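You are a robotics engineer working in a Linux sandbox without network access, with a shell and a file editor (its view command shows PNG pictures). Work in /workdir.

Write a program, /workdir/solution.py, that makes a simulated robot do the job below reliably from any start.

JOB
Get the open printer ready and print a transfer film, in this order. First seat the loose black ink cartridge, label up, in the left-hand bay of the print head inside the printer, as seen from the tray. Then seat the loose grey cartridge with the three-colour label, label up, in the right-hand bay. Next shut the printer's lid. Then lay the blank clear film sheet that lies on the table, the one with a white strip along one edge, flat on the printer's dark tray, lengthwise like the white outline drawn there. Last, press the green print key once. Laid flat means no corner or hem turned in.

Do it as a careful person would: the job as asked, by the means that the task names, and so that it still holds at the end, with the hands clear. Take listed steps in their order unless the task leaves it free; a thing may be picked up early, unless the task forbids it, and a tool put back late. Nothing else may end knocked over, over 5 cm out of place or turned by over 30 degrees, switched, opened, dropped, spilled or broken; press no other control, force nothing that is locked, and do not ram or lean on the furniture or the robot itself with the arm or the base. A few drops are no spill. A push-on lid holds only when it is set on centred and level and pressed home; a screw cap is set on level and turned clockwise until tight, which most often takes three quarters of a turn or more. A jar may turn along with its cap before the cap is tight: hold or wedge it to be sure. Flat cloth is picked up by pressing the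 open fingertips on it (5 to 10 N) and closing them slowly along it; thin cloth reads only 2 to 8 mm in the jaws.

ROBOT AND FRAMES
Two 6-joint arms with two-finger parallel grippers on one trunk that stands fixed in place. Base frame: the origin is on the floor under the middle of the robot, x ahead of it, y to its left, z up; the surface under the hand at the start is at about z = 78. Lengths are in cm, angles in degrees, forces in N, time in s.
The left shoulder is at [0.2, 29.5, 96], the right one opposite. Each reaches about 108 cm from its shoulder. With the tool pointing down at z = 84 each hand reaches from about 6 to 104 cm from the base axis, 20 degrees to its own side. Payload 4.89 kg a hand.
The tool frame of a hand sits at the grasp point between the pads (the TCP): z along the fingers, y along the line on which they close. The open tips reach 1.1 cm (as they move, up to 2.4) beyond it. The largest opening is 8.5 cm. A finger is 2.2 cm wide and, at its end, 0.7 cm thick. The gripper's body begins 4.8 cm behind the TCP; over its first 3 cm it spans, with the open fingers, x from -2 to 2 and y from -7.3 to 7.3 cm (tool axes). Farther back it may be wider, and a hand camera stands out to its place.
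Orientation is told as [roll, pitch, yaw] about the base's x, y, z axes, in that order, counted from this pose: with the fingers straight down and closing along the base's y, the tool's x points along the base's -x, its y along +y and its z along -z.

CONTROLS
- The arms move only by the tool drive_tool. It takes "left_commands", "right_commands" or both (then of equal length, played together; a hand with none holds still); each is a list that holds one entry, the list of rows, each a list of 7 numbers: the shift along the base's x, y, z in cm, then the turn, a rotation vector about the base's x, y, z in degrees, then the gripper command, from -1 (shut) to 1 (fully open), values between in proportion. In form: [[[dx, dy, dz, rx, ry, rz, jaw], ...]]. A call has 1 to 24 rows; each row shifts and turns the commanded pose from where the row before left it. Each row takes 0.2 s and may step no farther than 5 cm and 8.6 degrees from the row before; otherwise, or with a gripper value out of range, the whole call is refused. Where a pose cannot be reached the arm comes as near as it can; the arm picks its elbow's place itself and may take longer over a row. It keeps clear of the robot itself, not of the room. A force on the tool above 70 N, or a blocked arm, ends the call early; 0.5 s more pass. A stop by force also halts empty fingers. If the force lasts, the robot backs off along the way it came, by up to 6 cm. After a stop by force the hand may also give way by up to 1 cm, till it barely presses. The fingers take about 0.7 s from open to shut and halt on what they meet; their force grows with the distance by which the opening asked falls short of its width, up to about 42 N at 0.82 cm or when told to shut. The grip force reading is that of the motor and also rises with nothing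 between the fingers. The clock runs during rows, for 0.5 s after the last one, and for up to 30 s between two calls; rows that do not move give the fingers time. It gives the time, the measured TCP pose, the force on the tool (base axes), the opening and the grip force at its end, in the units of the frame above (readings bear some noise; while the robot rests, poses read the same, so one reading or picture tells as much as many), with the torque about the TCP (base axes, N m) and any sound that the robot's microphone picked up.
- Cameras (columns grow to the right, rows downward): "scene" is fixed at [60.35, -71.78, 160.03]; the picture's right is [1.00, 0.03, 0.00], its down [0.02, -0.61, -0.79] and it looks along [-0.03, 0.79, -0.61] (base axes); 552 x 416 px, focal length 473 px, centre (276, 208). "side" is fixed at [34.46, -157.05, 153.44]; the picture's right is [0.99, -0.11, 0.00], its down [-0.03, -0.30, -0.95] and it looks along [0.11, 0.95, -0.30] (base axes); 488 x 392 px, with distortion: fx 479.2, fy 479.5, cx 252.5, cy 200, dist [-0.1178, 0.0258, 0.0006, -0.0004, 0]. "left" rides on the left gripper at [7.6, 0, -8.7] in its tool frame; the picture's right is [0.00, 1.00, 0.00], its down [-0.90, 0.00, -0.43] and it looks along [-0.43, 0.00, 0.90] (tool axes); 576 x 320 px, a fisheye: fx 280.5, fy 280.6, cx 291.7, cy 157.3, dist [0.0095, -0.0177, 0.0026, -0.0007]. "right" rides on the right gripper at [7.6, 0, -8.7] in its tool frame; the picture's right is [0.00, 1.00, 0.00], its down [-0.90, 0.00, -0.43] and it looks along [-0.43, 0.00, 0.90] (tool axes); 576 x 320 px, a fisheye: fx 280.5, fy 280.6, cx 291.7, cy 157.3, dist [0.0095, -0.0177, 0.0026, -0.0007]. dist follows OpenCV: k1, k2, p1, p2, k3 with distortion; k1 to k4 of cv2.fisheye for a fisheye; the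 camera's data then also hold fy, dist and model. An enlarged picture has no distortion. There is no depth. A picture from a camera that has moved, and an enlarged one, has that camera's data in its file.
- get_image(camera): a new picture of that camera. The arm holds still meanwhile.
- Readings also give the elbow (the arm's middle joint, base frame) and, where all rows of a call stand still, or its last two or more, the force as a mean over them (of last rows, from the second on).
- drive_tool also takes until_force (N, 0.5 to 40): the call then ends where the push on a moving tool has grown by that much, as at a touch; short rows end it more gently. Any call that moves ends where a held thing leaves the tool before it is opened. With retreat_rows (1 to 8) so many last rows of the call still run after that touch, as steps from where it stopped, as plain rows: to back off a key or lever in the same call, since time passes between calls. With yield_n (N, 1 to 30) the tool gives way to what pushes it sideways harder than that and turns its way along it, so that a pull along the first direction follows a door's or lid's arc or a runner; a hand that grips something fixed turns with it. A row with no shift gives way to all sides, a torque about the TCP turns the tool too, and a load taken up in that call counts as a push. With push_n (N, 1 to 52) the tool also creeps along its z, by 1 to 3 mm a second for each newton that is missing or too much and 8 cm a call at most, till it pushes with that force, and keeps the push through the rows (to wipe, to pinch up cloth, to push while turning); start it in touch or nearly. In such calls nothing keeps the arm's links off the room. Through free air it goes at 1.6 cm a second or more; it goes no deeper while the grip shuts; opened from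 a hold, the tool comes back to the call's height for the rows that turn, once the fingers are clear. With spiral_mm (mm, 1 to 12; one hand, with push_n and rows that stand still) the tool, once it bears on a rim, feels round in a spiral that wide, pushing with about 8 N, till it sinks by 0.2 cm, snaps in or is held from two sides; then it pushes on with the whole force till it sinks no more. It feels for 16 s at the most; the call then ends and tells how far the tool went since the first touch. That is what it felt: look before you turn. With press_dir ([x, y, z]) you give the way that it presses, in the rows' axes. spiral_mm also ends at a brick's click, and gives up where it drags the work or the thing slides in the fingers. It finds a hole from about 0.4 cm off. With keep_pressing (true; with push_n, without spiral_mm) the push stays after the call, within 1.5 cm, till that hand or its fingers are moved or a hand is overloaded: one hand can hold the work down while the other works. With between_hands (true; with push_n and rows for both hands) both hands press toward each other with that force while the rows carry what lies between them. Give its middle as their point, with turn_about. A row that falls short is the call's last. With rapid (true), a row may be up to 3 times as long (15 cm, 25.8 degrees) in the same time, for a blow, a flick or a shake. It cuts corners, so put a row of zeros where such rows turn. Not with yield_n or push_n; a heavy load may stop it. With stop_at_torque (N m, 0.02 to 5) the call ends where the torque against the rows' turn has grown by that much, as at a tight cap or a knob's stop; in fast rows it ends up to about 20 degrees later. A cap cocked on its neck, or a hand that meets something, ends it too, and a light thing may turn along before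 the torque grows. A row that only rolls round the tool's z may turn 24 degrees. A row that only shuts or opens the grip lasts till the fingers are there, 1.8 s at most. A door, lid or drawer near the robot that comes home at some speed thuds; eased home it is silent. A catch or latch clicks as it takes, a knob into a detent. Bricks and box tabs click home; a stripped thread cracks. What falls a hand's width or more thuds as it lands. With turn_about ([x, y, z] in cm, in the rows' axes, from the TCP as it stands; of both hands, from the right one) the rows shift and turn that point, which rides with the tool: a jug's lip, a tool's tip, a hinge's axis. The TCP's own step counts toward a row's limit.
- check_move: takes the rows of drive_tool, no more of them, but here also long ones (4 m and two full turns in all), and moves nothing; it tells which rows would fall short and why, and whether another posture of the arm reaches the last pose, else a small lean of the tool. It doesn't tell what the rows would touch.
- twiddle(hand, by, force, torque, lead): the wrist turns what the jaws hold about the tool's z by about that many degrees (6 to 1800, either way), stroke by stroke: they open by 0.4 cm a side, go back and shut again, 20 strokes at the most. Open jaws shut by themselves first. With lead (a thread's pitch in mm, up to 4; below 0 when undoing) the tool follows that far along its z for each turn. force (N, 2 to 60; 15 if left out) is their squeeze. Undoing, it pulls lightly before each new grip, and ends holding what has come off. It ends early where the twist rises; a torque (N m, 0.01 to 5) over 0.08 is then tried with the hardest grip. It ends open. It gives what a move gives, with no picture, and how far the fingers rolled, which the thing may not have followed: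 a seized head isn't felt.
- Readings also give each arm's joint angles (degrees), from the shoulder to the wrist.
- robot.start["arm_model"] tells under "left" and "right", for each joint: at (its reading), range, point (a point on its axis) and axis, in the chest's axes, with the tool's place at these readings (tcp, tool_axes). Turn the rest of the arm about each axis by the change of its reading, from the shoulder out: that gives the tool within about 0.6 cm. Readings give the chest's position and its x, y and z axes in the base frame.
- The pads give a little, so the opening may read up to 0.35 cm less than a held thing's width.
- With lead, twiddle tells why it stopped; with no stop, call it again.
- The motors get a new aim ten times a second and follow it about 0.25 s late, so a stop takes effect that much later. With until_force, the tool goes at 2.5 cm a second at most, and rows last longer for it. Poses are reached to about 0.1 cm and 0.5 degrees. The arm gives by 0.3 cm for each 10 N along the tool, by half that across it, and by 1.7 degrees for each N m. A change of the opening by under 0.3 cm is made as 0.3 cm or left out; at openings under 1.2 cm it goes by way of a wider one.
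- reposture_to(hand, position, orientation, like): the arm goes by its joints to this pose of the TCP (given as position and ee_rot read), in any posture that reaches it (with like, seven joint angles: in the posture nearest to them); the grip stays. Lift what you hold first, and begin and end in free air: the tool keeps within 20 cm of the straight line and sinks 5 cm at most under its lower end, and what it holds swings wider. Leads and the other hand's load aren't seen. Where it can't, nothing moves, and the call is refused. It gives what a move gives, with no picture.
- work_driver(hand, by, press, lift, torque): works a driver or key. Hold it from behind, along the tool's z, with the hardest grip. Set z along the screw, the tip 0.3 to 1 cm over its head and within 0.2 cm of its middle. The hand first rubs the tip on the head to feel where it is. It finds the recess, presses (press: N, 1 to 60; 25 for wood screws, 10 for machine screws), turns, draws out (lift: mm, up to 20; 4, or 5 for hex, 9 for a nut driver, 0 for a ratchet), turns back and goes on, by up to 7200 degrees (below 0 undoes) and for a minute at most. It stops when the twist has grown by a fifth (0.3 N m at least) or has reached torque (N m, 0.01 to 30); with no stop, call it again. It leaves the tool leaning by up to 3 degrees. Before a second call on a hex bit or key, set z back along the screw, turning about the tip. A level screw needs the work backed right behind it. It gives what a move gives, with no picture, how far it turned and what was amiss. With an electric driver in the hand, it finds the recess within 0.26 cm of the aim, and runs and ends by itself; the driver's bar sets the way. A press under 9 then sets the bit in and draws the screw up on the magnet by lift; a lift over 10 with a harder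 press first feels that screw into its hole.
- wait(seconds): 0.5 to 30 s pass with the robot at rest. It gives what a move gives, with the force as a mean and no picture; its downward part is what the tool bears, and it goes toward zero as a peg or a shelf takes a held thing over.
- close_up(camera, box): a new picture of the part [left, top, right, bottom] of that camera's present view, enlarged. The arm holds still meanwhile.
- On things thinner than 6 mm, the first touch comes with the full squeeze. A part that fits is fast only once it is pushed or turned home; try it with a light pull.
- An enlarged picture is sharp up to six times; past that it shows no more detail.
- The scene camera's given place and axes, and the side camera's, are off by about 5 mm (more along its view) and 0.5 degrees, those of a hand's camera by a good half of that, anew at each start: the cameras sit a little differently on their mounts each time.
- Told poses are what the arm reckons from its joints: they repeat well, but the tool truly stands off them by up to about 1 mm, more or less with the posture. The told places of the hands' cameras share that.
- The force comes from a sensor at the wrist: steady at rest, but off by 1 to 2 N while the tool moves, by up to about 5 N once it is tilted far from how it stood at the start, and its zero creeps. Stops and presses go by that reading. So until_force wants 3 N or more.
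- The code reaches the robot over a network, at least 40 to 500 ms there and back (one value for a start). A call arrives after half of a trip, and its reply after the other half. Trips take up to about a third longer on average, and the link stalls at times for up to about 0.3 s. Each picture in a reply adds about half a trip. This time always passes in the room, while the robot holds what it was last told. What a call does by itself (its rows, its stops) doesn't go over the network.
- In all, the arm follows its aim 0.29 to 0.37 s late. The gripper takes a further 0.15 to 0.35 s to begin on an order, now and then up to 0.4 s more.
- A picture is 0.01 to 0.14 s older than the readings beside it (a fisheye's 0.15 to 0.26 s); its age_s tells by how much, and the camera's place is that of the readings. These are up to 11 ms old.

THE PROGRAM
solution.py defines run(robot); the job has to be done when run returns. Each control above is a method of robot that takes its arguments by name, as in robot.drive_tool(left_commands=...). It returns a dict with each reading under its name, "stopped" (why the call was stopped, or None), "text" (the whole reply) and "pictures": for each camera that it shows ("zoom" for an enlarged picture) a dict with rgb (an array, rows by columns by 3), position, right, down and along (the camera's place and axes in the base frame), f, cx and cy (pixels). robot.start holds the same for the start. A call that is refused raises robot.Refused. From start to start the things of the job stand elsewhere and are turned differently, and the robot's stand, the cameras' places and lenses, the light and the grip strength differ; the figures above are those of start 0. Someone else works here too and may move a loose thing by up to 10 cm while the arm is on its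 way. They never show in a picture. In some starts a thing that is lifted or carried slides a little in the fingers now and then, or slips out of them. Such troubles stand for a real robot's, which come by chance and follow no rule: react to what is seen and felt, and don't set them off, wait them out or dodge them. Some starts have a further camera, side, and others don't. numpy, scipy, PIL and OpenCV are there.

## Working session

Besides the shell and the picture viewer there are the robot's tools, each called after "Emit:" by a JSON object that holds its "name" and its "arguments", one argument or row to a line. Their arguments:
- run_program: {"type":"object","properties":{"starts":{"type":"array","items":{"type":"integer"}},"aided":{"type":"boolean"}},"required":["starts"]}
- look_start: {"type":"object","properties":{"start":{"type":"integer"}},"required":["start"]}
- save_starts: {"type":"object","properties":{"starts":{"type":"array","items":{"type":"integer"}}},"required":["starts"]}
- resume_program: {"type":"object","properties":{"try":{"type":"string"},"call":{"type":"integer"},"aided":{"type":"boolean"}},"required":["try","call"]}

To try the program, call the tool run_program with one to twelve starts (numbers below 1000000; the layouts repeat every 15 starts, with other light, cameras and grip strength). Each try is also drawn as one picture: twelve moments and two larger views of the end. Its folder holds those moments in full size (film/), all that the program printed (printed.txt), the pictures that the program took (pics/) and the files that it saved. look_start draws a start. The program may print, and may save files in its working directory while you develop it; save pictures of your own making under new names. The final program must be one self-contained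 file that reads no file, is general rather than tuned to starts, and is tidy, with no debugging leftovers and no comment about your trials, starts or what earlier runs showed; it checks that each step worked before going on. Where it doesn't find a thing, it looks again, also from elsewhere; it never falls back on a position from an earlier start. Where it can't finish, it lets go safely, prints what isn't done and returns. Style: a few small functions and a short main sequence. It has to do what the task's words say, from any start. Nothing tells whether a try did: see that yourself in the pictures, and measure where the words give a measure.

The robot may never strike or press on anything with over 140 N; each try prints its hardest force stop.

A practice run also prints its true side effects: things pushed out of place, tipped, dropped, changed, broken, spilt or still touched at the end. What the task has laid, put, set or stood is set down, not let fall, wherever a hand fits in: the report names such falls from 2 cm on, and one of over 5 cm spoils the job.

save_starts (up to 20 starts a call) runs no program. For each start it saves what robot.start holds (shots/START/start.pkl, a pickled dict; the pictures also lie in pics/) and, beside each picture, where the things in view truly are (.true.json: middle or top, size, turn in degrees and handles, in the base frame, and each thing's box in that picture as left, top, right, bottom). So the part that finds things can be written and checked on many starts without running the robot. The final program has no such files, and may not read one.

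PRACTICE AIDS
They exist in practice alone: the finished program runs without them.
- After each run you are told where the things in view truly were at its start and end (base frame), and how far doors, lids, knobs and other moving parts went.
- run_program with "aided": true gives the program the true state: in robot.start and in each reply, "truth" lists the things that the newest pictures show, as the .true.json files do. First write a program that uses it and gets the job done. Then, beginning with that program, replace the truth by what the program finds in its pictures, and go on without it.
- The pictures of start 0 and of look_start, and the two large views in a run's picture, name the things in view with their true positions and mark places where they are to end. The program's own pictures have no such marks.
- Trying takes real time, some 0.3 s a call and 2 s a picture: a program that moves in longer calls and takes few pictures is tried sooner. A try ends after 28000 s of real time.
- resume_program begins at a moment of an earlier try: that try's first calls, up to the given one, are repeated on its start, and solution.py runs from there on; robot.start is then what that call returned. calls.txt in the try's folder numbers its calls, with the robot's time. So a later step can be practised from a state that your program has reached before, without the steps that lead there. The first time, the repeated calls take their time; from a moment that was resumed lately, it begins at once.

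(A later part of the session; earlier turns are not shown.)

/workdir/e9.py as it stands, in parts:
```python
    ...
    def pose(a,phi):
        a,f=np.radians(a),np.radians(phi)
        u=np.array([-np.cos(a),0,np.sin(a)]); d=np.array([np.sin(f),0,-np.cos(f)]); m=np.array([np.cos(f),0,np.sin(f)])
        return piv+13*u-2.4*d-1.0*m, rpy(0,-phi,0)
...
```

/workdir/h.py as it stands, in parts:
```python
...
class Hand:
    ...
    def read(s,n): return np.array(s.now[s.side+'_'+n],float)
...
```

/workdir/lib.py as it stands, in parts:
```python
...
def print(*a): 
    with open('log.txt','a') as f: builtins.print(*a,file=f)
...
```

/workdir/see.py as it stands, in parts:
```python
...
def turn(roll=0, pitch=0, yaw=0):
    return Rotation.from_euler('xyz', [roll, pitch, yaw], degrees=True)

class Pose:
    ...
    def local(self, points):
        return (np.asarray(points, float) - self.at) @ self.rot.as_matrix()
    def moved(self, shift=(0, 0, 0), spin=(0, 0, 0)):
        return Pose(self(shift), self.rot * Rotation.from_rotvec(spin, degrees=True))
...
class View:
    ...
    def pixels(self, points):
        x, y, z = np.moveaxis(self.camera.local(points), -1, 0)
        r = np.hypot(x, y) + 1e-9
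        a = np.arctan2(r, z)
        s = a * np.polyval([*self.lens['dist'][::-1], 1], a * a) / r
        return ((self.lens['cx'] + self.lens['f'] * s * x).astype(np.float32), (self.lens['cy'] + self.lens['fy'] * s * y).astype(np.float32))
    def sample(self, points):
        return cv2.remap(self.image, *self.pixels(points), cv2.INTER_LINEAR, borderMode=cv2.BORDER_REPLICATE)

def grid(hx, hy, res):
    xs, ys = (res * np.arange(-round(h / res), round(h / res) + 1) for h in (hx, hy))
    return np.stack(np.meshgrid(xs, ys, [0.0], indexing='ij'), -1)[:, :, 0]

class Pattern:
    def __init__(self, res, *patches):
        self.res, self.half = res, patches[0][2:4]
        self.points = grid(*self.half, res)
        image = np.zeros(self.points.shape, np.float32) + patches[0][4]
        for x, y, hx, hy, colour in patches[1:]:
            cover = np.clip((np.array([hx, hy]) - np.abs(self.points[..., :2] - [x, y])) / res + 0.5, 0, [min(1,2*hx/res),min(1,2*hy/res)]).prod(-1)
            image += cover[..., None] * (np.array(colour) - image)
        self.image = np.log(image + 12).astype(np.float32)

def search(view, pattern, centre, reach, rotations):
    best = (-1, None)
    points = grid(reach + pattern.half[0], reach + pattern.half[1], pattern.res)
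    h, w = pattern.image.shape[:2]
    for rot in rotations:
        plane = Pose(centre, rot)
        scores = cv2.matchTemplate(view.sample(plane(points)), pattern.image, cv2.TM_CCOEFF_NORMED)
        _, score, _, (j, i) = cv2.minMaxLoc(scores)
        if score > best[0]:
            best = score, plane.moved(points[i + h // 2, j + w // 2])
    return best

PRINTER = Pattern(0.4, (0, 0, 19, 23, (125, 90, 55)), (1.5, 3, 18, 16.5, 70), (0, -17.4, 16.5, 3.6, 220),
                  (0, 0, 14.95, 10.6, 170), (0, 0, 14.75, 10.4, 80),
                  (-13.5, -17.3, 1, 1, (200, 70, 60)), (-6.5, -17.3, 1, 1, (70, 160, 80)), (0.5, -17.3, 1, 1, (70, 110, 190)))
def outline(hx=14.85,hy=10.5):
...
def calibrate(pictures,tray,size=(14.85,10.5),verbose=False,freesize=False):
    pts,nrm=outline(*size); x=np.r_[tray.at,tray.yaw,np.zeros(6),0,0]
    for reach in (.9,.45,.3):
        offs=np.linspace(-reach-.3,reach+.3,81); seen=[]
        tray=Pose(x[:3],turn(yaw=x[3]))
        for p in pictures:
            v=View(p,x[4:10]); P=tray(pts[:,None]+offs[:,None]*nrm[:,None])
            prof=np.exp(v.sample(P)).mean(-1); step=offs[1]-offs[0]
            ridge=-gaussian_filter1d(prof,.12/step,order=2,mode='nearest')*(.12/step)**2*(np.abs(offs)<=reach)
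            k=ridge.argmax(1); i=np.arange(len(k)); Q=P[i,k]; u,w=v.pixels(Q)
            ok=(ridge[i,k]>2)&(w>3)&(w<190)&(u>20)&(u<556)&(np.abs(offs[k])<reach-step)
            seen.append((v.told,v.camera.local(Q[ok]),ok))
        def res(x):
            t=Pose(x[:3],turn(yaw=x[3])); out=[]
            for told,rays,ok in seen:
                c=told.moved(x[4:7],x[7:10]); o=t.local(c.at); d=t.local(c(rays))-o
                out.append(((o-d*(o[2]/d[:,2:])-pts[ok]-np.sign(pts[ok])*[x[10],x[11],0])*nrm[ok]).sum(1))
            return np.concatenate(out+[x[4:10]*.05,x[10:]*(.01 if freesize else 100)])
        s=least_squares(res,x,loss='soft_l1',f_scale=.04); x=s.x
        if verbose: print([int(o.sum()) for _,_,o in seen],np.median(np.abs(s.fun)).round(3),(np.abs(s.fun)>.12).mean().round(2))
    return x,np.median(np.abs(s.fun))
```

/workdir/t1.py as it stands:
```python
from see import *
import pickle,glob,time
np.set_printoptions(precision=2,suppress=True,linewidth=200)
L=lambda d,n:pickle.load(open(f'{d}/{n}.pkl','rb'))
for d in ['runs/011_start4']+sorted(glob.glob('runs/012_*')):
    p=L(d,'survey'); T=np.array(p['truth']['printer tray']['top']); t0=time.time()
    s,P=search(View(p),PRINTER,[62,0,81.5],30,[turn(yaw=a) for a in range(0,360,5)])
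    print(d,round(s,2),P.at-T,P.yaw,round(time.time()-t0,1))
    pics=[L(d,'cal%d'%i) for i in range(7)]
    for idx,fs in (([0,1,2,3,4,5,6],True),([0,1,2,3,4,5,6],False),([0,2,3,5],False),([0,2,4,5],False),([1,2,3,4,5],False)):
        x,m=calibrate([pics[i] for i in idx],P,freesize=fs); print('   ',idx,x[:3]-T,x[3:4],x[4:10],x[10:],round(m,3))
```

View /workdir/v/m.png

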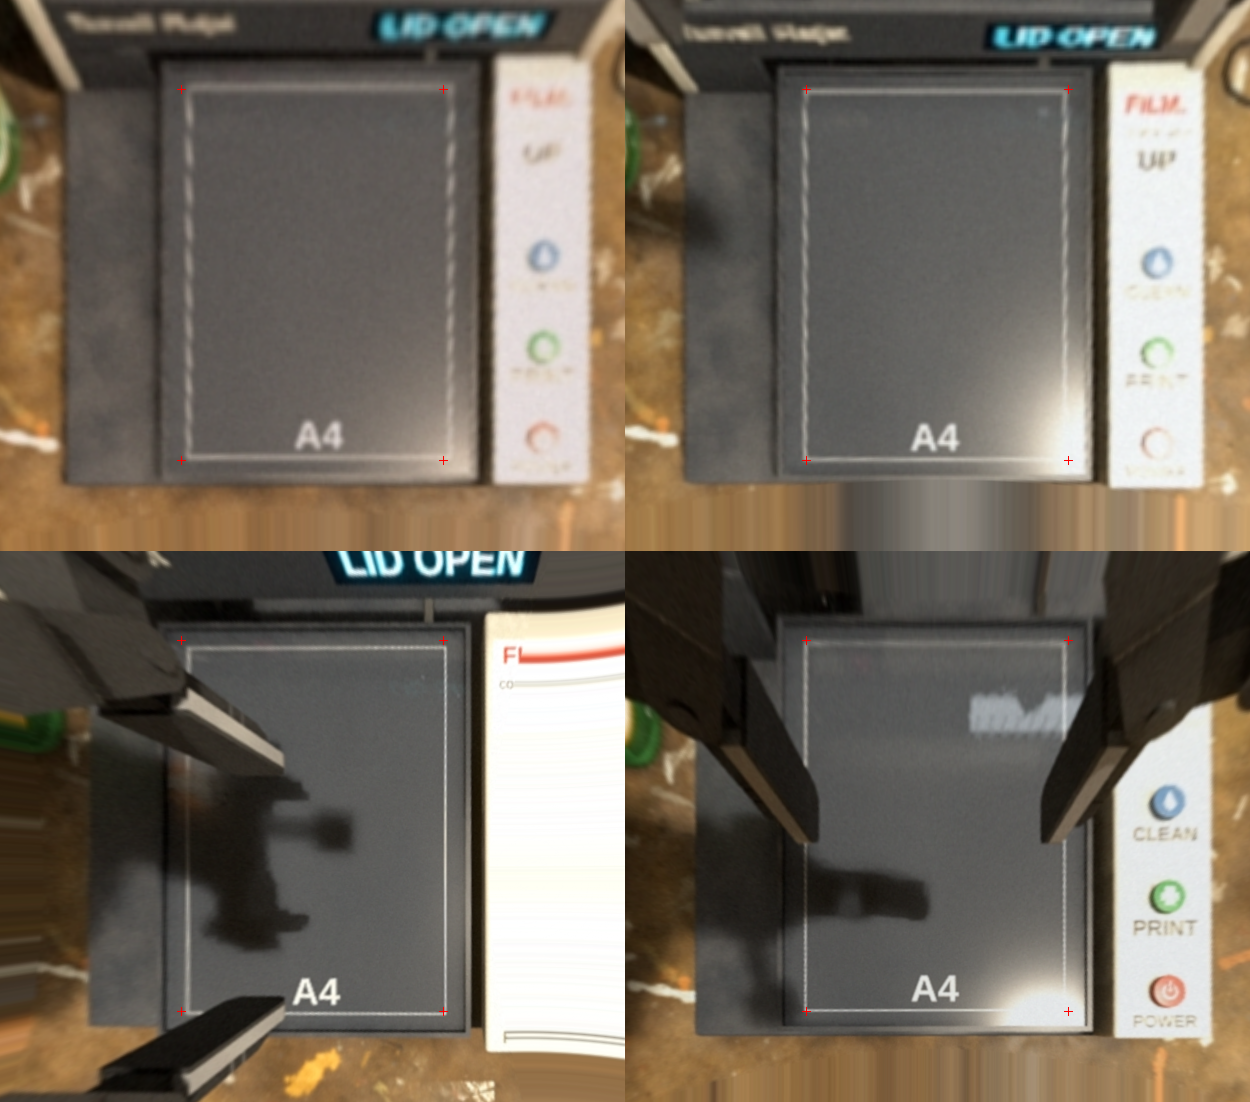

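```bash
cd /workdir && python3 - <<'EOF'
s=open('see.py').read()
s=s.replace("""class Pattern:""","""def edges(image, scale=1.0):
    detail = cv2.GaussianBlur(image, (0, 0), scale) - cv2.GaussianBlur(image, (0, 0), 2.5 * scale)
    energy = cv2.GaussianBlur((detail ** 2).mean(-1), (0, 0), 4 * scale)
    return detail / np.sqrt(energy + 0.03 ** 2)[..., None]

class Pattern:""")
s=s.replace("view.sample(plane(points)), pattern.image, cv2.TM_CCOEFF_NORMED)","edges(view.sample(plane(points))), edges(pattern.image), cv2.TM_CCOEFF_NORMED)")
s=s.replace("""PRINTER = Pattern(0.4, (0, 0, 19, 23, (125, 90, 55)), (1.5, 3, 18, 16.5, 70), (0, -17.4, 16.5, 3.6, 220),
                  (0, 0, 14.95, 10.6, 170), (0, 0, 14.75, 10.4, 80),
                  (-13.5, -17.3, 1, 1, (200, 70, 60)), (-6.5, -17.3, 1, 1, (70, 160, 80)), (0.5, -17.3, 1, 1, (70, 110, 190)))""",
"""def refine(view, pattern, pose, free=(0, 1, 5)):
    def placed(x):
        change = np.zeros(6)
        change[list(free)] = x
        return pose.moved(change[:3], change[3:] * 20 / pattern.half[0])
    def misfit(x, scale):
        a, b = edges(view.sample(placed(x)(pattern.points)), scale).ravel(), edges(pattern.image, scale).ravel()
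        return a / np.linalg.norm(a) - b / np.linalg.norm(b)
    x = np.zeros(len(free))
    for scale in (2.0, 1.0):
        slope = lambda x, scale: np.array([misfit(x + d, scale) - misfit(x - d, scale) for d in np.eye(len(x)) * pattern.res / 2]).T / pattern.res
        fit = least_squares(misfit, x, slope, args=(scale,), max_nfev=15, ftol=1e-4)
        x = fit.x
    return 1 - fit.cost, placed(x)

PRINTER = Pattern(0.3, (0, 0, 18, 23, 100), (2, 3, 18, 16.2, 70), (0, -12.8, 16, 0.7, 30), (0.2, -17.6, 16.7, 3.8, 220),
                  (0, 0, 14.95, 10.6, 170), (0, 0, 14.75, 10.4, 70), (-13, 0, 1, 1.9, 130),
                  (-13.2, -17.6, 1, 1, (200, 90, 80)), (-6.1, -17.6, 1, 1, (90, 170, 100)), (1.1, -17.6, 1, 1, (90, 120, 190)))""")
open('see.py','w').write(s)
s=open('t1.py').read()
s=s.replace("    pics=","    s,P=refine(View(p),PRINTER,P); print('  ref',round(s,2),P.at-T,P.yaw,round(time.time()-t0,1))\n    pics=")
s=s.replace("    for idx","    print('   wrong yaw',search(View(p),PRINTER,[62,0,81.5],30,[turn(yaw=a) for a in range(20,340,5)])[0])\n    for idx")
open('t1.py','w').write(s)
EOF
python3 t1.py
```

```text
runs/011_start4 0.4 [ 0.1 -0.2  0. ] 0.0 1.5
  ref 0.44 [-0.02 -0.35  0.  ] -0.09138885451200955 1.9
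   wrong yaw 0.2631749212741852
    [0, 1, 2, 3, 4, 5, 6] [ 0.18 -0.15  0.05] [-0.06] [ 0.04  0.15  0.65 -0.12 -0.18 -0.06] [-0.03 -0.02] 0.02
    [0, 1, 2, 3, 4, 5, 6] [ 0.18 -0.15  0.04] [-0.07] [ 0.04  0.13  0.59 -0.16 -0.17 -0.05] [-0. -0.] 0.017
    [0, 2, 3, 5] [ 0.16 -0.18  0.89] [-0.42] [ 0.16  0.48 -0.16 -0.18 -0.43  0.22] [-0. -0.] 0.016
    [0, 2, 4, 5] [ 0.18 -0.16  0.05] [-0.13] [ 0.02  0.12  0.58 -0.19 -0.19  0.02] [-0. -0.] 0.015
    [1, 2, 3, 4, 5] [ 0.17 -0.15 -0.  ] [-0.02] [-0.02  0.14  0.64 -0.09 -0.07 -0.04] [ 0. -0.] 0.015
runs/012_start19 0.48 [-0.5 -1.4  0. ] 0.0 1.6
  ref 0.49 [-0.45 -1.42  0.  ] -0.19159367327940846 2.0
   wrong yaw 0.25362950563430786
    [0, 1, 2, 3, 4, 5, 6] [-0.97 -1.01 -0.78] [-0.61] [-0.06 -0.68  0.58  0.06  0.01  0.4 ] [-0.1  -0.09] 0.022
    [0, 1, 2, 3, 4, 5, 6] [-0.95 -0.99 -0.81] [-0.03] [-0.27 -0.73  0.34 -0.08  0.4  -0.03] [ 0. -0.] 0.023
    [0, 2, 3, 5] [-0.53 -0.78  0.33] [-3.98] [ 1.41  0.17 -0.45 -0.18 -2.09  3.15] [-0.  0.] 0.023
    [0, 2, 4, 5] [-0.08 -0.16  0.  ] [-0.04] [ 0.54  0.3  -0.01 -0.22  0.41 -0.04] [ 0. -0.] 0.02
    [1, 2, 3, 4, 5] [-0.92 -1.   -0.91] [-0.33] [-0.05 -0.73  0.49  0.04 -0.03  0.21] [ 0. -0.] 0.027
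runs/012_start20 0.51 [ 0.4 -0.4  0. ] 0.0 1.4
  ref 0.52 [ 0.36 -0.39  0.  ] -0.19822596302687634 1.6
   wrong yaw 0.26197341084480286
    [0, 1, 2, 3, 4, 5, 6] [-0.07  0.14  0.01] [0.59] [-0.45 -0.23 -0.08 -0.06  0.8  -0.44] [-0.14 -0.13] 0.022
    [0, 1, 2, 3, 4, 5, 6] [-0.04  0.13 -0.09] [0.6] [-0.49 -0.32 -0.31 -0.18  0.84 -0.37] [ 0. -0.] 0.044
    [0, 2, 3, 5] [-0.05  0.09 -0.13] [-0.25] [-0.17 -0.31 -0.22  0.03  0.28  0.22] [ 0. -0.] 0.019
    [0, 2, 4, 5] [-0.02  0.15 -0.37] [0.55] [-0.46 -0.42 -0.02  0.    0.81 -0.4 ] [ 0. -0.] 0.03
    [1, 2, 3, 4, 5] [-0.05  0.15  0.08] [0.57] [-0.38 -0.37 -0.48 -0.46  0.68 -0.45] [ 0. -0.] 0.03
runs/012_start21 0.47 [0.  0.2 0. ] 0.0 1.5
  ref 0.5 [0.11 0.05 0.  ] -0.03577372418755833 1.8
   wrong yaw 0.2604469358921051
    [0, 1, 2, 3, 4, 5, 6] [ 0.05 -0.16  0.02] [0.19] [-0.43  0.09 -0.15 -0.    0.14 -0.19] [-0.09 -0.08] 0.017
    [0, 1, 2, 3, 4, 5, 6] [ 0.06 -0.16 -0.01] [0.23] [-0.44  0.04 -0.33 -0.11  0.16 -0.21] [ 0. -0.] 0.016
    [0, 2, 3, 5] [ 0.08 -0.18  0.41] [0.06] [-0.38  0.18 -0.68 -0.16  0.01 -0.05] [-0. -0.] 0.014
    [0, 2, 4, 5] [ 0.09 -0.17 -0.04] [0.25] [-0.41  0.01 -0.29 -0.14  0.09 -0.24] [ 0. -0.] 0.017
    [1, 2, 3, 4, 5] [ 0.09 -0.17 -0.06] [0.15] [-0.37  0.01 -0.28 -0.12  0.01 -0.24] [ 0. -0.] 0.028
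runs/012_start22 0.51 [ 0.3 -0.7  0. ] 0.0 1.5
  ref 0.53 [ 0.32 -0.77  0.  ] -0.0986834042704347 1.8
   wrong yaw 0.26861336827278137
    [0, 1, 2, 3, 4, 5, 6] [ 0.11 -0.07 -0.06] [0.34] [-0.22  0.08  0.13  0.15  0.61 -0.13] [-0.06 -0.06] 0.019
    [0, 1, 2, 3, 4, 5, 6] [ 0.12 -0.07 -0.06] [0.35] [-0.23  0.07 -0.03  0.08  0.62 -0.12] [ 0. -0.] 0.017
    [0, 2, 3, 5] [ 0.12 -0.23 -0.82] [-1.95] [ 0.48 -0.27  0.69  0.08 -0.86  1.76] [ 0. -0.] 0.015
    [0, 2, 4, 5] [ 0.1  -0.08 -0.08] [0.34] [-0.16  0.08 -0.02  0.13  0.48 -0.18] [ 0. -0.] 0.016
    [1, 2, 3, 4, 5] [ 0.15 -0.08 -0.07] [0.28] [-0.18  0.06 -0.02  0.05  0.51 -0.11] [ 0. -0.] 0.016
```

```bash
cd /workdir && python3 - <<'EOF'
s=open('see.py').read()
a=s.index("    for reach in (.9"); b=s.index("        def res(x)")
s=s[:a]+"""    for reach in (1.6,.6,.3):
        offs=np.arange(-reach-.4,reach+.4,.02); seen=[]
        tray=Pose(x[:3],turn(yaw=x[3]))
        for p in pictures:
            v=View(p,x[4:10]); P=tray(pts[:,None]+offs[:,None]*nrm[:,None])
            prof=gaussian_filter1d(v.sample(P).mean(-1),4)
            ridge=prof[:,20:-20]-np.maximum(prof[:,:-40],prof[:,40:])
            k=ridge.argmax(1); i=np.arange(len(k))
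            fine=-gaussian_filter1d(prof,4,order=2)[:,20:-20]*(np.abs(np.arange(ridge.shape[1])-k[:,None])<8)
            Q=P[i,fine.argmax(1)+20]; u,w=v.pixels(Q)
            ok=(ridge[i,k]>.08)&(w>3)&(w<190)&(u>20)&(u<556)
            seen.append((v.told,v.camera.local(Q[ok]),ok))
"""+s[b:]
open('see.py','w').write(s)
EOF
python3 t1.py | grep -v "wrong\|ref\|\[0, 2, 3, 5\]\|\[1, 2"
cat > t2.py <<'EOF'
from see import *
import pickle
L=lambda d,n:pickle.load(open(f'{d}/{n}.pkl','rb'))
rows=[]
def show(im): return np.ascontiguousarray(np.clip(np.exp(im)-12,0,255).astype(np.uint8)[::-1,::-1])
for d in ('runs/011_start4','runs/012_start22'):
    T=np.array(L(d,'survey')['truth']['printer tray']['top'])
    x,m=calibrate([L(d,'cal%d'%i) for i in range(7)],Pose(T)); ims=[]
    for n,name in (('k0_close','black ink cartridge'),('c0_close','colour ink cartridge')):
        p=L(d,n); c=p['truth'][name]
        im=show(View(p,x[4:10]).sample(Pose(np.array(c['centre'])+[0,0,2.9],turn(yaw=c['yaw']+90))(grid(3,2,.0125))))
        cv2.rectangle(im,(160-104,240-184),(160+104,240+184),(255,0,0)); ims.append(im)
    im=show(View(L(d,'bays'),x[4:10]).sample(Pose(T+[21.3,10.5,5.3])(grid(4.5,6.5,.01875))))
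    for y in (-3.5,3.5):
        for g in (0,.4): cv2.rectangle(im,(int((6.5-y-1.45-g)/.01875),int((4.5-2.45-g)/.01875)),(int((6.5-y+1.45+g)/.01875),int((4.5+2.45+g)/.01875)),(100,0,0))
    ims.append(np.clip(im*2.,0,255).astype(np.uint8)); rows.append(np.hstack(ims))
cv2.imwrite('v/m.png',np.vstack(rows)[...,::-1])
EOF
python3 t2.py
```

```text
runs/011_start4 0.4 [ 0.1 -0.2  0. ] 0.0 1.5
    [0, 1, 2, 3, 4, 5, 6] [ 0.18 -0.15  0.06] [-0.06] [ 0.04  0.15  0.64 -0.12 -0.17 -0.06] [-0.03 -0.02] 0.017
    [0, 1, 2, 3, 4, 5, 6] [ 0.18 -0.15  0.05] [-0.06] [ 0.03  0.13  0.58 -0.16 -0.17 -0.05] [-0. -0.] 0.02
    [0, 2, 4, 5] [ 0.18 -0.16  0.06] [-0.12] [ 0.02  0.12  0.58 -0.18 -0.18  0.01] [-0. -0.] 0.02
runs/012_start19 0.48 [-0.5 -1.4  0. ] 0.0 1.5
    [0, 1, 2, 3, 4, 5, 6] [-0.12 -0.16 -0.06] [0.02] [ 0.54  0.33  0.16 -0.04  0.45 -0.06] [-0.05 -0.04] 0.018
    [0, 1, 2, 3, 4, 5, 6] [-0.11 -0.16 -0.08] [0.04] [ 0.53  0.31  0.07 -0.1   0.47 -0.07] [-0. -0.] 0.019
    [0, 2, 4, 5] [-0.09 -0.16  0.01] [-0.04] [ 0.53  0.3  -0.02 -0.22  0.43 -0.03] [ 0. -0.] 0.019
runs/012_start20 0.51 [ 0.4 -0.4  0. ] 0.0 1.4
    [0, 1, 2, 3, 4, 5, 6] [-0.08  0.14 -0.01] [0.59] [-0.45 -0.21  0.01  0.01  0.81 -0.43] [-0.17 -0.15] 0.028
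    [0, 1, 2, 3, 4, 5, 6] [-0.04  0.13 -0.11] [0.59] [-0.49 -0.32 -0.29 -0.18  0.84 -0.37] [ 0. -0.] 0.041
    [0, 2, 4, 5] [-0.02  0.15 -0.38] [0.55] [-0.46 -0.41 -0.01  0.01  0.81 -0.39] [ 0. -0.] 0.038
runs/012_start21 0.47 [0.  0.2 0. ] 0.0 1.4
    [0, 1, 2, 3, 4, 5, 6] [ 0.05 -0.16  0.03] [0.19] [-0.43  0.09 -0.15  0.    0.14 -0.2 ] [-0.09 -0.08] 0.018
    [0, 1, 2, 3, 4, 5, 6] [ 0.06 -0.16 -0.01] [0.23] [-0.44  0.03 -0.33 -0.12  0.16 -0.21] [-0. -0.] 0.02
    [0, 2, 4, 5] [ 0.09 -0.17 -0.03] [0.26] [-0.42  0.01 -0.3  -0.15  0.1  -0.23] [ 0. -0.] 0.02
runs/012_start22 0.51 [ 0.3 -0.7  0. ] 0.0 1.5
    [0, 1, 2, 3, 4, 5, 6] [ 0.11 -0.07 -0.05] [0.34] [-0.22  0.09  0.13  0.16  0.61 -0.13] [-0.06 -0.06] 0.02
    [0, 1, 2, 3, 4, 5, 6] [ 0.12 -0.07 -0.05] [0.35] [-0.23  0.07 -0.04  0.09  0.62 -0.12] [ 0. -0.] 0.02
    [0, 2, 4, 5] [ 0.1  -0.08 -0.08] [0.35] [-0.16  0.08 -0.02  0.14  0.49 -0.18] [ 0. -0.] 0.02
```

View /workdir/v/m.png

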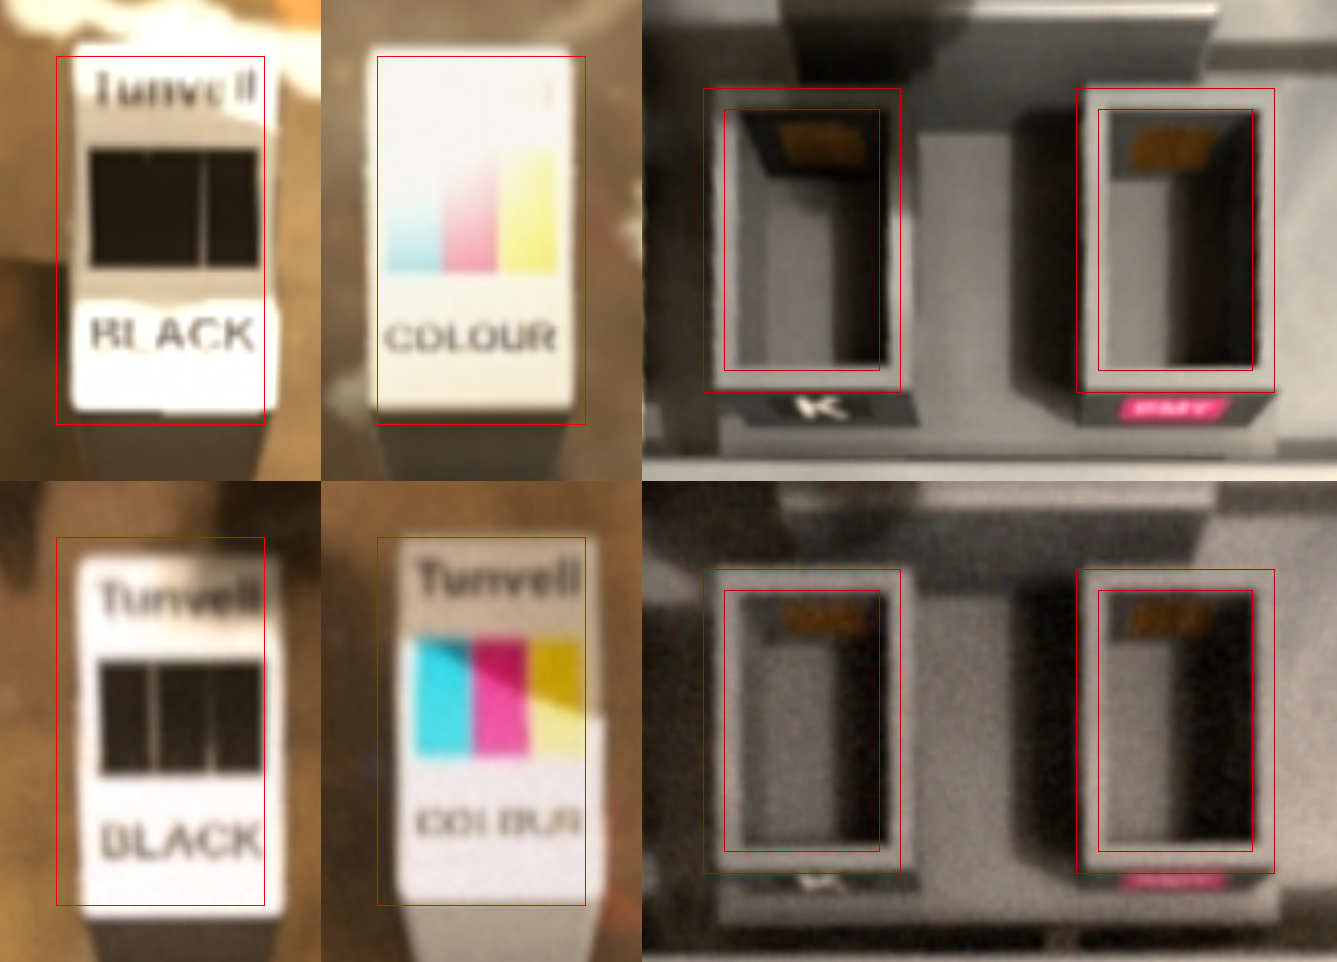

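```bash
cd /workdir && cat >> see.py <<'EOF'

def label(*blocks):
    return Pattern(0.1, (0, 0, 2.6, 1.6, 80), (0, 0, 2.28, 1.28, 220), (1.71, 0, 0.2, 1.02, 150), (-1.3, 0, 0.2, 1.03, 160),
                   *[(0.245, y, 0.74, 0.35, colour) for y, colour in zip((0.7, 0, -0.7), blocks)])
BLACK = label(40, 40, 40)
COLOUR = label((70, 200, 220), (225, 70, 150), (230, 215, 70))
BAY = Pattern(0.08, (0, 0, 3.3, 2.3, 45), (0, 0, 2.85, 1.85, 80), (0, 0, 2.45, 1.45, 40))
STRIP = Pattern(0.2, (0, 0, 11.6, 1.6, 90), (0, 0, 10.5, 0.55, 220))
EOF
cat > t3.py <<'EOF'
from see import *
import pickle,glob,time,os
np.set_printoptions(precision=2,suppress=True,linewidth=200)
L=lambda d,n:pickle.load(open(f'{d}/{n}.pkl','rb'))
wrap=lambda a:(a+180)%360-180
YAWS=[turn(yaw=a) for a in range(0,360,10)]
for d in ['runs/011_start4']+sorted(glob.glob('runs/012_*')):
    T=np.array(L(d,'survey')['truth']['printer tray']['top'])
    x,m=calibrate([L(d,'cal%d'%i) for i in range(7)],Pose(T)); M=x[4:10]; print(d,x[:3]-T)
    v=View(L(d,'bays'),M)
    for y in (14,7):
        s,P=search(v,BAY,T+[21.3,y,5.3],2,[turn()]); s2,P=refine(v,BAY,P); s3,P3=refine(v,BAY,P,(0,1,2,5)); print('  bay',round(s,2),round(s2,2),P.at-T-[21.3,y,5.3],round(P.yaw,1),P3.at-T-[21.3,y,5.3])
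    for tag,name,pat,oth in (('k','black ink cartridge',BLACK,COLOUR),('c','colour ink cartridge',COLOUR,BLACK)):
        for n in ('0_survey','0_near','0_close','0_held','0_carry0','0_carry1','0_over','0_in','_bays'):
            if not os.path.exists(f'{d}/{tag}{n}.pkl'): continue
            p=L(d,tag+n); c=p['truth'].get(name)
            if not c or c['tilt']>20: continue
            v=View(p,M); C=np.array(c['centre'])+[0,0,2.9]; t0=time.time()
            if n=='0_survey': s,P=search(v,pat,[38,30,83.8],20,YAWS)
            elif n in('0_near','0_close'): s,P=search(v,pat,C+[1,1,0],5,YAWS)
            else: s,P=search(v,pat,C+[.2,.1,.3],1.5,[turn(yaw=c['yaw']+90)])
            s2,P2=refine(v,pat,P); s3,P3=refine(v,pat,P2,range(6)); so=refine(v,oth,P2)[0]
            print(f'  {tag}{n:9s} {s:.2f} {s2:.2f} other {so:.2f}',P2.at-C,round(wrap(P2.yaw-c['yaw']-90),1),f'| 6dof {s3:.2f}',P3.at-C,(turn(yaw=c['yaw']+90).inv()*P3.rot).as_euler('xyz',degrees=True).round(1),c['tilt'],round(time.time()-t0,1))
EOF
python3 t3.py
```

```text
runs/011_start4 [ 0.18 -0.14  0.05]
  bay 0.75 0.75 [ 0.06 -0.17 -0.  ] 0.1 [ 0.16 -0.13 -0.18]
  bay 0.7 0.71 [ 0.06 -0.1  -0.  ] -0.1 [ 0.16 -0.14 -0.22]
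  k0_survey  0.80 0.82 other 0.68 [ 0.07 -0.13 -0.  ] 0.3 | 6dof 0.83 [ 0.15 -0.15 -0.16] [-0.2 -2.   0.2] 0 1.8
  k0_near    0.92 0.93 other 0.78 [ 0.12 -0.19  0.  ] -0.3 | 6dof 0.93 [ 0.07 -0.19  0.16] [-1.1 -0.5 -0.4] 0 0.5
  k0_close   0.80 0.85 other 0.65 [ 0.14 -0.18  0.  ] 0.1 | 6dof 0.86 [ 0.12 -0.18  0.04] [-1.4  0.8 -0.2] 0 0.6
  k0_held    0.76 0.80 other 0.62 [-0.07 -0.16  0.3 ] -0.5 | 6dof 0.84 [ 0.23 -0.15 -0.05] [-1.2 -1.7 -0.5] 0 0.2
  k0_carry0  0.77 0.77 other 0.58 [-0.1 -0.2  0.3] 0.4 | 6dof 0.82 [ 0.27 -0.17 -0.13] [ 0.1 -1.8  0.1] 0 0.2
  k0_carry1  0.68 0.69 other 0.51 [-0.07 -0.2   0.3 ] 0.6 | 6dof 0.70 [ 0.2  -0.2  -0.02] [-0.2 -2.5 -0. ] 0 0.2
  k0_over    0.72 0.75 other 0.59 [-0.1  -0.26  0.3 ] -0.4 | 6dof 0.76 [ 0.12 -0.24  0.04] [ 0.3 -1.9 -0.4] 0 0.2
  k0_in      0.63 0.69 other 0.53 [-0.05 -0.24  0.3 ] -0.5 | 6dof 0.70 [ 0.17 -0.21  0.04] [ 0.2 -1.9 -0.5] 0 0.1
  k_bays     0.93 0.94 other 0.83 [ 0.02 -0.22  0.3 ] 0.1 | 6dof 0.94 [ 0.04 -0.2   0.27] [-2.5  0.1 -0.1] 0 0.2
  c0_survey  0.68 0.76 other 0.66 [ 0.24 -0.01 -0.  ] 1.4 | 6dof 0.77 [-0.13 -0.32  0.77] [ 3.  -2.7 -0. ] 0 1.9
  c0_near    0.83 0.93 other 0.79 [ 0.14 -0.1   0.  ] 0.2 | 6dof 0.93 [ 0.14 -0.08  0.04] [-1.   0.2  0.2] 0 0.3
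  c0_close   0.76 0.85 other 0.74 [ 0.12 -0.14  0.  ] 0.3 | 6dof 0.85 [ 0.1  -0.23 -0.18] [ 0.9 -0.5  0.4] 0 0.3
  c0_held    0.48 0.57 other 0.44 [0.17 0.1  0.3 ] 1.2 | 6dof 0.78 [ 0.02 -0.59 -0.48] [ 1.5 -2.1  0.9] 0 0.1
  c0_carry0  0.45 0.53 other 0.42 [0.16 0.06 0.3 ] 1.3 | 6dof 0.76 [ 0.02 -0.6  -0.52] [ 2.8 -2.8  1.1] 0 0.2
  c0_carry1  0.55 0.57 other 0.49 [-0.07 -0.22  0.3 ] 0.6 | 6dof 0.58 [ 0.11 -0.23  0.08] [-2.4 -1.4 -0.4] 0 0.2
  c0_over    0.62 0.63 other 0.61 [-0.12 -0.29  0.3 ] 0.1 | 6dof 0.64 [ 0.06 -0.27  0.08] [-0.6 -1.4 -0.5] 0 0.3
  c0_in      0.60 0.64 other 0.62 [-0.05 -0.27  0.3 ] -0.4 | 6dof 0.65 [ 0.32 -0.22 -0.14] [-0.5 -3.2 -0.9] 0 0.2
runs/012_start19 [-0.11 -0.16 -0.07]
  bay 0.75 0.76 [-0.24 -0.18 -0.  ] -0.1 [-0.11 -0.13 -0.27]
  bay 0.64 0.67 [-0.22 -0.03 -0.  ] -0.1 [-0.02 -0.12 -0.45]
  k0_survey  0.77 0.79 other 0.69 [-0.25 -0.17 -0.  ] -0.1 | 6dof 0.80 [ 0.52 -0.41 -1.42] [2.3 1.1 0.5] 0 1.9
  k0_near    0.90 0.91 other 0.79 [-0.14 -0.22  0.  ] -0.4 | 6dof 0.91 [-0.09 -0.23 -0.16] [-2.4 -1.2 -0.5] 0 0.5
  k0_close   0.85 0.86 other 0.68 [-0.21 -0.2   0.  ] -0.3 | 6dof 0.86 [-0.06 -0.21 -0.2 ] [-1.  -0.8 -0.6] 0 0.4
  k0_held    0.76 0.80 other 0.66 [-0.49 -0.11  0.3 ] 0.5 | 6dof 0.86 [ 0.03 -0.14 -0.16] [-1.  -2.1 -0.3] 1 0.2
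  k0_carry0  0.73 0.76 other 0.62 [-0.55 -0.21  0.3 ] 0.7 | 6dof 0.86 [ 0.05 -0.24 -0.22] [ 0.1 -1.9  0.1] 1 0.2
  k0_carry1  0.69 0.70 other 0.54 [-0.53 -0.16  0.3 ] 0.0 | 6dof 0.75 [ 0.04 -0.21 -0.2 ] [-0.  -2.3  0.4] 0 0.2
  k0_over    0.64 0.65 other 0.55 [-0.51 -0.11  0.3 ] -0.2 | 6dof 0.71 [ 0.17 -0.14 -0.31] [ 0.7 -3.7  0.3] 1 0.2
  k0_in      0.64 0.66 other 0.56 [-0.58 -0.11  0.3 ] 0.2 | 6dof 0.73 [ 0.08 -0.14 -0.28] [ 0.1 -3.2  0.4] 0 0.2
  k_bays     0.90 0.93 other 0.83 [-0.34 -0.16  0.3 ] -0.2 | 6dof 0.93 [-0.21 -0.11  0.05] [-0.7 -1.3 -0.4] 0 0.2
  c0_survey  0.67 0.77 other 0.66 [-0.27 -0.05 -0.  ] 1.9 | 6dof 0.77 [-0.3  -0.08  0.07] [ 2.8 -0.1  1.5] 0 2.0
  c0_near    0.85 0.93 other 0.80 [-0.12 -0.07  0.  ] 0.4 | 6dof 0.93 [-0.11 -0.04  0.13] [-0.   1.5  0.4] 0 0.3
  c0_close   0.73 0.81 other 0.72 [-0.07 -0.1   0.  ] 0.2 | 6dof 0.81 [-0.1  -0.23 -0.16] [ 0.3 -0.4  0.4] 0 0.3
  c0_held    0.62 0.70 other 0.54 [-0.06  0.26  0.3 ] 1.0 | 6dof 0.91 [-0.23 -0.64 -0.38] [ 0.1 -2.   0.4] 0 0.2
  c0_carry0  0.55 0.61 other 0.45 [-0.12  0.36  0.3 ] 1.4 | 6dof 0.90 [-0.31 -0.64 -0.46] [ 0.7 -2.   0.7] 0 0.2
  c0_carry1  0.58 0.57 other 0.57 [-0.49 -0.18  0.3 ] 1.7 | 6dof 0.63 [ 0.3  -0.24 -0.32] [-1.4 -3.7  0.1] 0 0.2
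  c0_over    0.45 0.47 other 0.38 [-0.48 -0.11  0.3 ] 0.9 | 6dof 0.56 [ 0.48 -0.14 -0.44] [ 1.  -4.3  2.4] 0 0.3
  c0_in      0.52 0.54 other 0.43 [-0.52 -0.17  0.3 ] 1.2 | 6dof 0.64 [ 0.36 -0.22 -0.37] [ 1.2 -3.1  1.1] 0 0.4
  c_bays     0.87 0.90 other 0.75 [-0.34 -0.12  0.3 ] -0.5 | 6dof 0.94 [-0.22 -0.17  0.16] [ 2.   1.3 -0.5] 0 0.3
runs/012_start20 [-0.04  0.13 -0.11]
  bay 0.74 0.76 [-0.27 -0.1  -0.  ] 0.2 [-0.07 -0.02 -0.42]
  bay 0.63 0.64 [-0.23  0.08 -0.  ] 0.3 [ 0.04 -0.01 -0.61]
  k0_survey  0.84 0.86 other 0.74 [-0.39  0.29 -0.  ] 0.7 | 6dof 0.87 [-0.24  0.25 -0.35] [-0.4 -1.8  1.2] 0 2.1
  k0_near    0.92 0.93 other 0.79 [0.16 0.14 0.  ] 0.6 | 6dof 0.93 [ 0.15  0.15 -0.04] [0.  0.7 0.6] 0 0.3
  k0_close   0.92 0.94 other 0.79 [0.21 0.18 0.  ] 0.8 | 6dof 0.94 [ 0.19  0.24 -0.08] [0.3 0.1 0.9] 0 0.3
  k0_held    0.70 0.76 other 0.60 [ 0.3  -0.16  0.3 ] -0.8 | 6dof 0.84 [ 0.12  0.39 -0.18] [ 0.6 -1.6 -0.3] 0 0.2
  k0_carry0  0.70 0.73 other 0.57 [ 0.4  -0.33  0.3 ] 0.7 | 6dof 0.86 [ 0.23  0.18 -0.25] [ 0.9 -6.6  0.5] 5 0.2
  k0_carry1  0.65 0.70 other 0.51 [-0.75 -0.16  0.3 ] -0.2 | 6dof 0.78 [-0.44 -0.14 -0.05] [-0.8 -5.9 -0.2] 6 0.2
runs/012_start21 [ 0.06 -0.16 -0.01]
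  bay 0.78 0.78 [-0.06 -0.17 -0.  ] 0.1 [ 0.   -0.14 -0.18]
  bay 0.7 0.71 [-0.04 -0.07 -0.  ] 0.4 [ 0.07 -0.12 -0.31]
  k0_survey  0.84 0.88 other 0.77 [ 0.03 -0.12 -0.  ] -0.0 | 6dof 0.88 [ 0.06 -0.16 -0.35] [1.1 3.  0.2] 0 2.1
  k0_near    0.86 0.93 other 0.79 [ 0.09 -0.09  0.  ] -0.2 | 6dof 0.94 [ 0.11 -0.07  0.1 ] [-1.9 -1.  -0.4] 0 0.5
  k0_close   0.85 0.93 other 0.76 [ 0.04 -0.11  0.  ] -0.2 | 6dof 0.93 [ 0.02 -0.14 -0.07] [-0.5 -0.3 -0.2] 0 0.6
  k0_held    0.73 0.78 other 0.65 [0.22 0.02 0.3 ] 0.4 | 6dof 0.83 [-0.03 -0.3  -0.21] [ 0.8 -3.4 -0.3] 0 0.2
  k0_carry0  0.68 0.75 other 0.62 [0.19 0.04 0.3 ] 0.4 | 6dof 0.82 [-0.09 -0.33 -0.26] [-0.8 -2.7 -0.7] 0 0.2
  k0_carry1  0.68 0.70 other 0.51 [-0.17 -0.14  0.3 ] 0.6 | 6dof 0.72 [ 0.08 -0.12 -0.01] [-1.5 -1.7 -0.1] 1 0.2
runs/012_start22 [ 0.12 -0.07 -0.05]
  bay 0.74 0.76 [ 0.07 -0.2  -0.  ] 0.1 [ 0.17 -0.15 -0.31]
  bay 0.66 0.68 [ 0.11 -0.05 -0.  ] 0.4 [ 0.28 -0.13 -0.5 ]
  k0_survey  0.80 0.84 other 0.74 [-0.13 -0.02 -0.  ] 0.9 | 6dof 0.84 [-0.07  0.01 -0.27] [ 1.9 -4.9  1.7] 0 1.7
  k0_near    0.90 0.92 other 0.77 [ 0.21 -0.16  0.  ] 0.8 | 6dof 0.92 [ 0.2  -0.12 -0.11] [ 1.4 -1.4  0.9] 0 0.3
  k0_close   0.88 0.93 other 0.79 [ 0.28 -0.16  0.  ] 0.5 | 6dof 0.94 [ 0.27 -0.05 -0.2 ] [ 0.3 -0.5  0.5] 0 0.4
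  k0_held    0.75 0.79 other 0.62 [ 0.23 -0.32  0.3 ] -0.0 | 6dof 0.87 [ 0.17  0.09 -0.2 ] [-2.1 -2.1 -1.1] 0 0.2
  k0_carry0  0.70 0.74 other 0.58 [ 0.34 -0.36  0.3 ] 0.4 | 6dof 0.83 [ 0.25  0.06 -0.2 ] [-4.4 -2.  -2.3] 0 0.2
  k0_carry1  0.65 0.66 other 0.50 [-0.14 -0.17  0.3 ] 0.6 | 6dof 0.71 [ 0.33 -0.16 -0.26] [ 2.5 -3.6  2.2] 0 0.2
  k0_over    0.72 0.76 other 0.60 [-0.05 -0.2   0.3 ] 0.6 | 6dof 0.81 [ 0.36 -0.17 -0.19] [ 0.1 -2.6  0.3] 0 0.2
  k0_in      0.67 0.70 other 0.55 [-0.07 -0.21  0.3 ] 0.4 | 6dof 0.75 [ 0.32 -0.18 -0.17] [ 1.9 -2.3  0.7] 0 0.1
  k_bays     0.93 0.93 other 0.83 [-0.02 -0.2   0.3 ] 0.5 | 6dof 0.93 [ 0.01 -0.19  0.22] [-0.7 -0.1  0.4] 0 0.1
  c0_survey  0.81 0.85 other 0.73 [-0.23  0.07 -0.  ] 0.4 | 6dof 0.85 [-0.23  0.12  0.41] [-0.2 -5.7  1. ] 0 2.0
  c0_near    0.83 0.88 other 0.74 [ 0.12 -0.18  0.  ] 0.1 | 6dof 0.88 [ 0.02 -0.25  0.35] [-0.6  1.1  0. ] 0 0.5
  c0_close   0.85 0.90 other 0.75 [ 0.16 -0.17  0.  ] 0.5 | 6dof 0.90 [ 0.16 -0.18  0.01] [1.4 0.2 0.6] 0 0.4
  c0_held    0.61 0.64 other 0.53 [-0.01 -0.33  0.3 ] 1.2 | 6dof 0.74 [ 0.36 -0.07 -0.23] [ 6.1 -3.1  2.4] 0 0.8
  c0_carry0  0.59 0.62 other 0.51 [-0.05 -0.35  0.3 ] 1.3 | 6dof 0.73 [ 0.34 -0.07 -0.28] [ 4.9 -2.7  2.2] 0 0.5
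  c0_carry1  0.57 0.57 other 0.48 [-0.13 -0.13  0.3 ] 1.2 | 6dof 0.61 [ 0.29 -0.12 -0.21] [ 2.8 -3.6  1.9] 0 0.2
  c0_over    0.64 0.65 other 0.61 [-0.11 -0.2   0.3 ] 0.7 | 6dof 0.70 [ 0.4  -0.15 -0.31] [-0.  -3.5 -0.1] 0 0.5
  c0_in      0.58 0.63 other 0.57 [-0.16 -0.19  0.3 ] -0.3 | 6dof 0.59 [ 0.37 -0.12 -0.15] [-10.3 -16.5  -1.8] 0 0.6
  c_bays     0.92 0.94 other 0.78 [-0.08 -0.08  0.3 ] -0.0 | 6dof 0.94 [ 0.03 -0.14  0.05] [ 0.2 -0.9  0.2] 0 0.4
```

```bash
cd /workdir && cat > t2.py <<'EOF'
from see import *
import pickle
L=lambda d,n:pickle.load(open(f'{d}/{n}.pkl','rb'))
rows=[]
def show(im): return np.ascontiguousarray(np.clip((im-np.log(12))/(np.log(267/12))*255,0,255).astype(np.uint8))
for d in ('runs/012_start19','runs/012_start22'):
    ims=[]
    for n in ('k0_held','k0_carry1','k0_over','c0_held','c0_carry1','c0_over'):
        p=L(d,n); im=show(View(p).image)[100:300,240:345]; ims.append(cv2.resize(im,None,fx=2.2,fy=2.2,interpolation=cv2.INTER_CUBIC))
    rows.append(np.hstack(ims))
cv2.imwrite('v/m.png',np.vstack(rows)[...,::-1])
EOF
python3 t2.py
```

```text
(no output)
```

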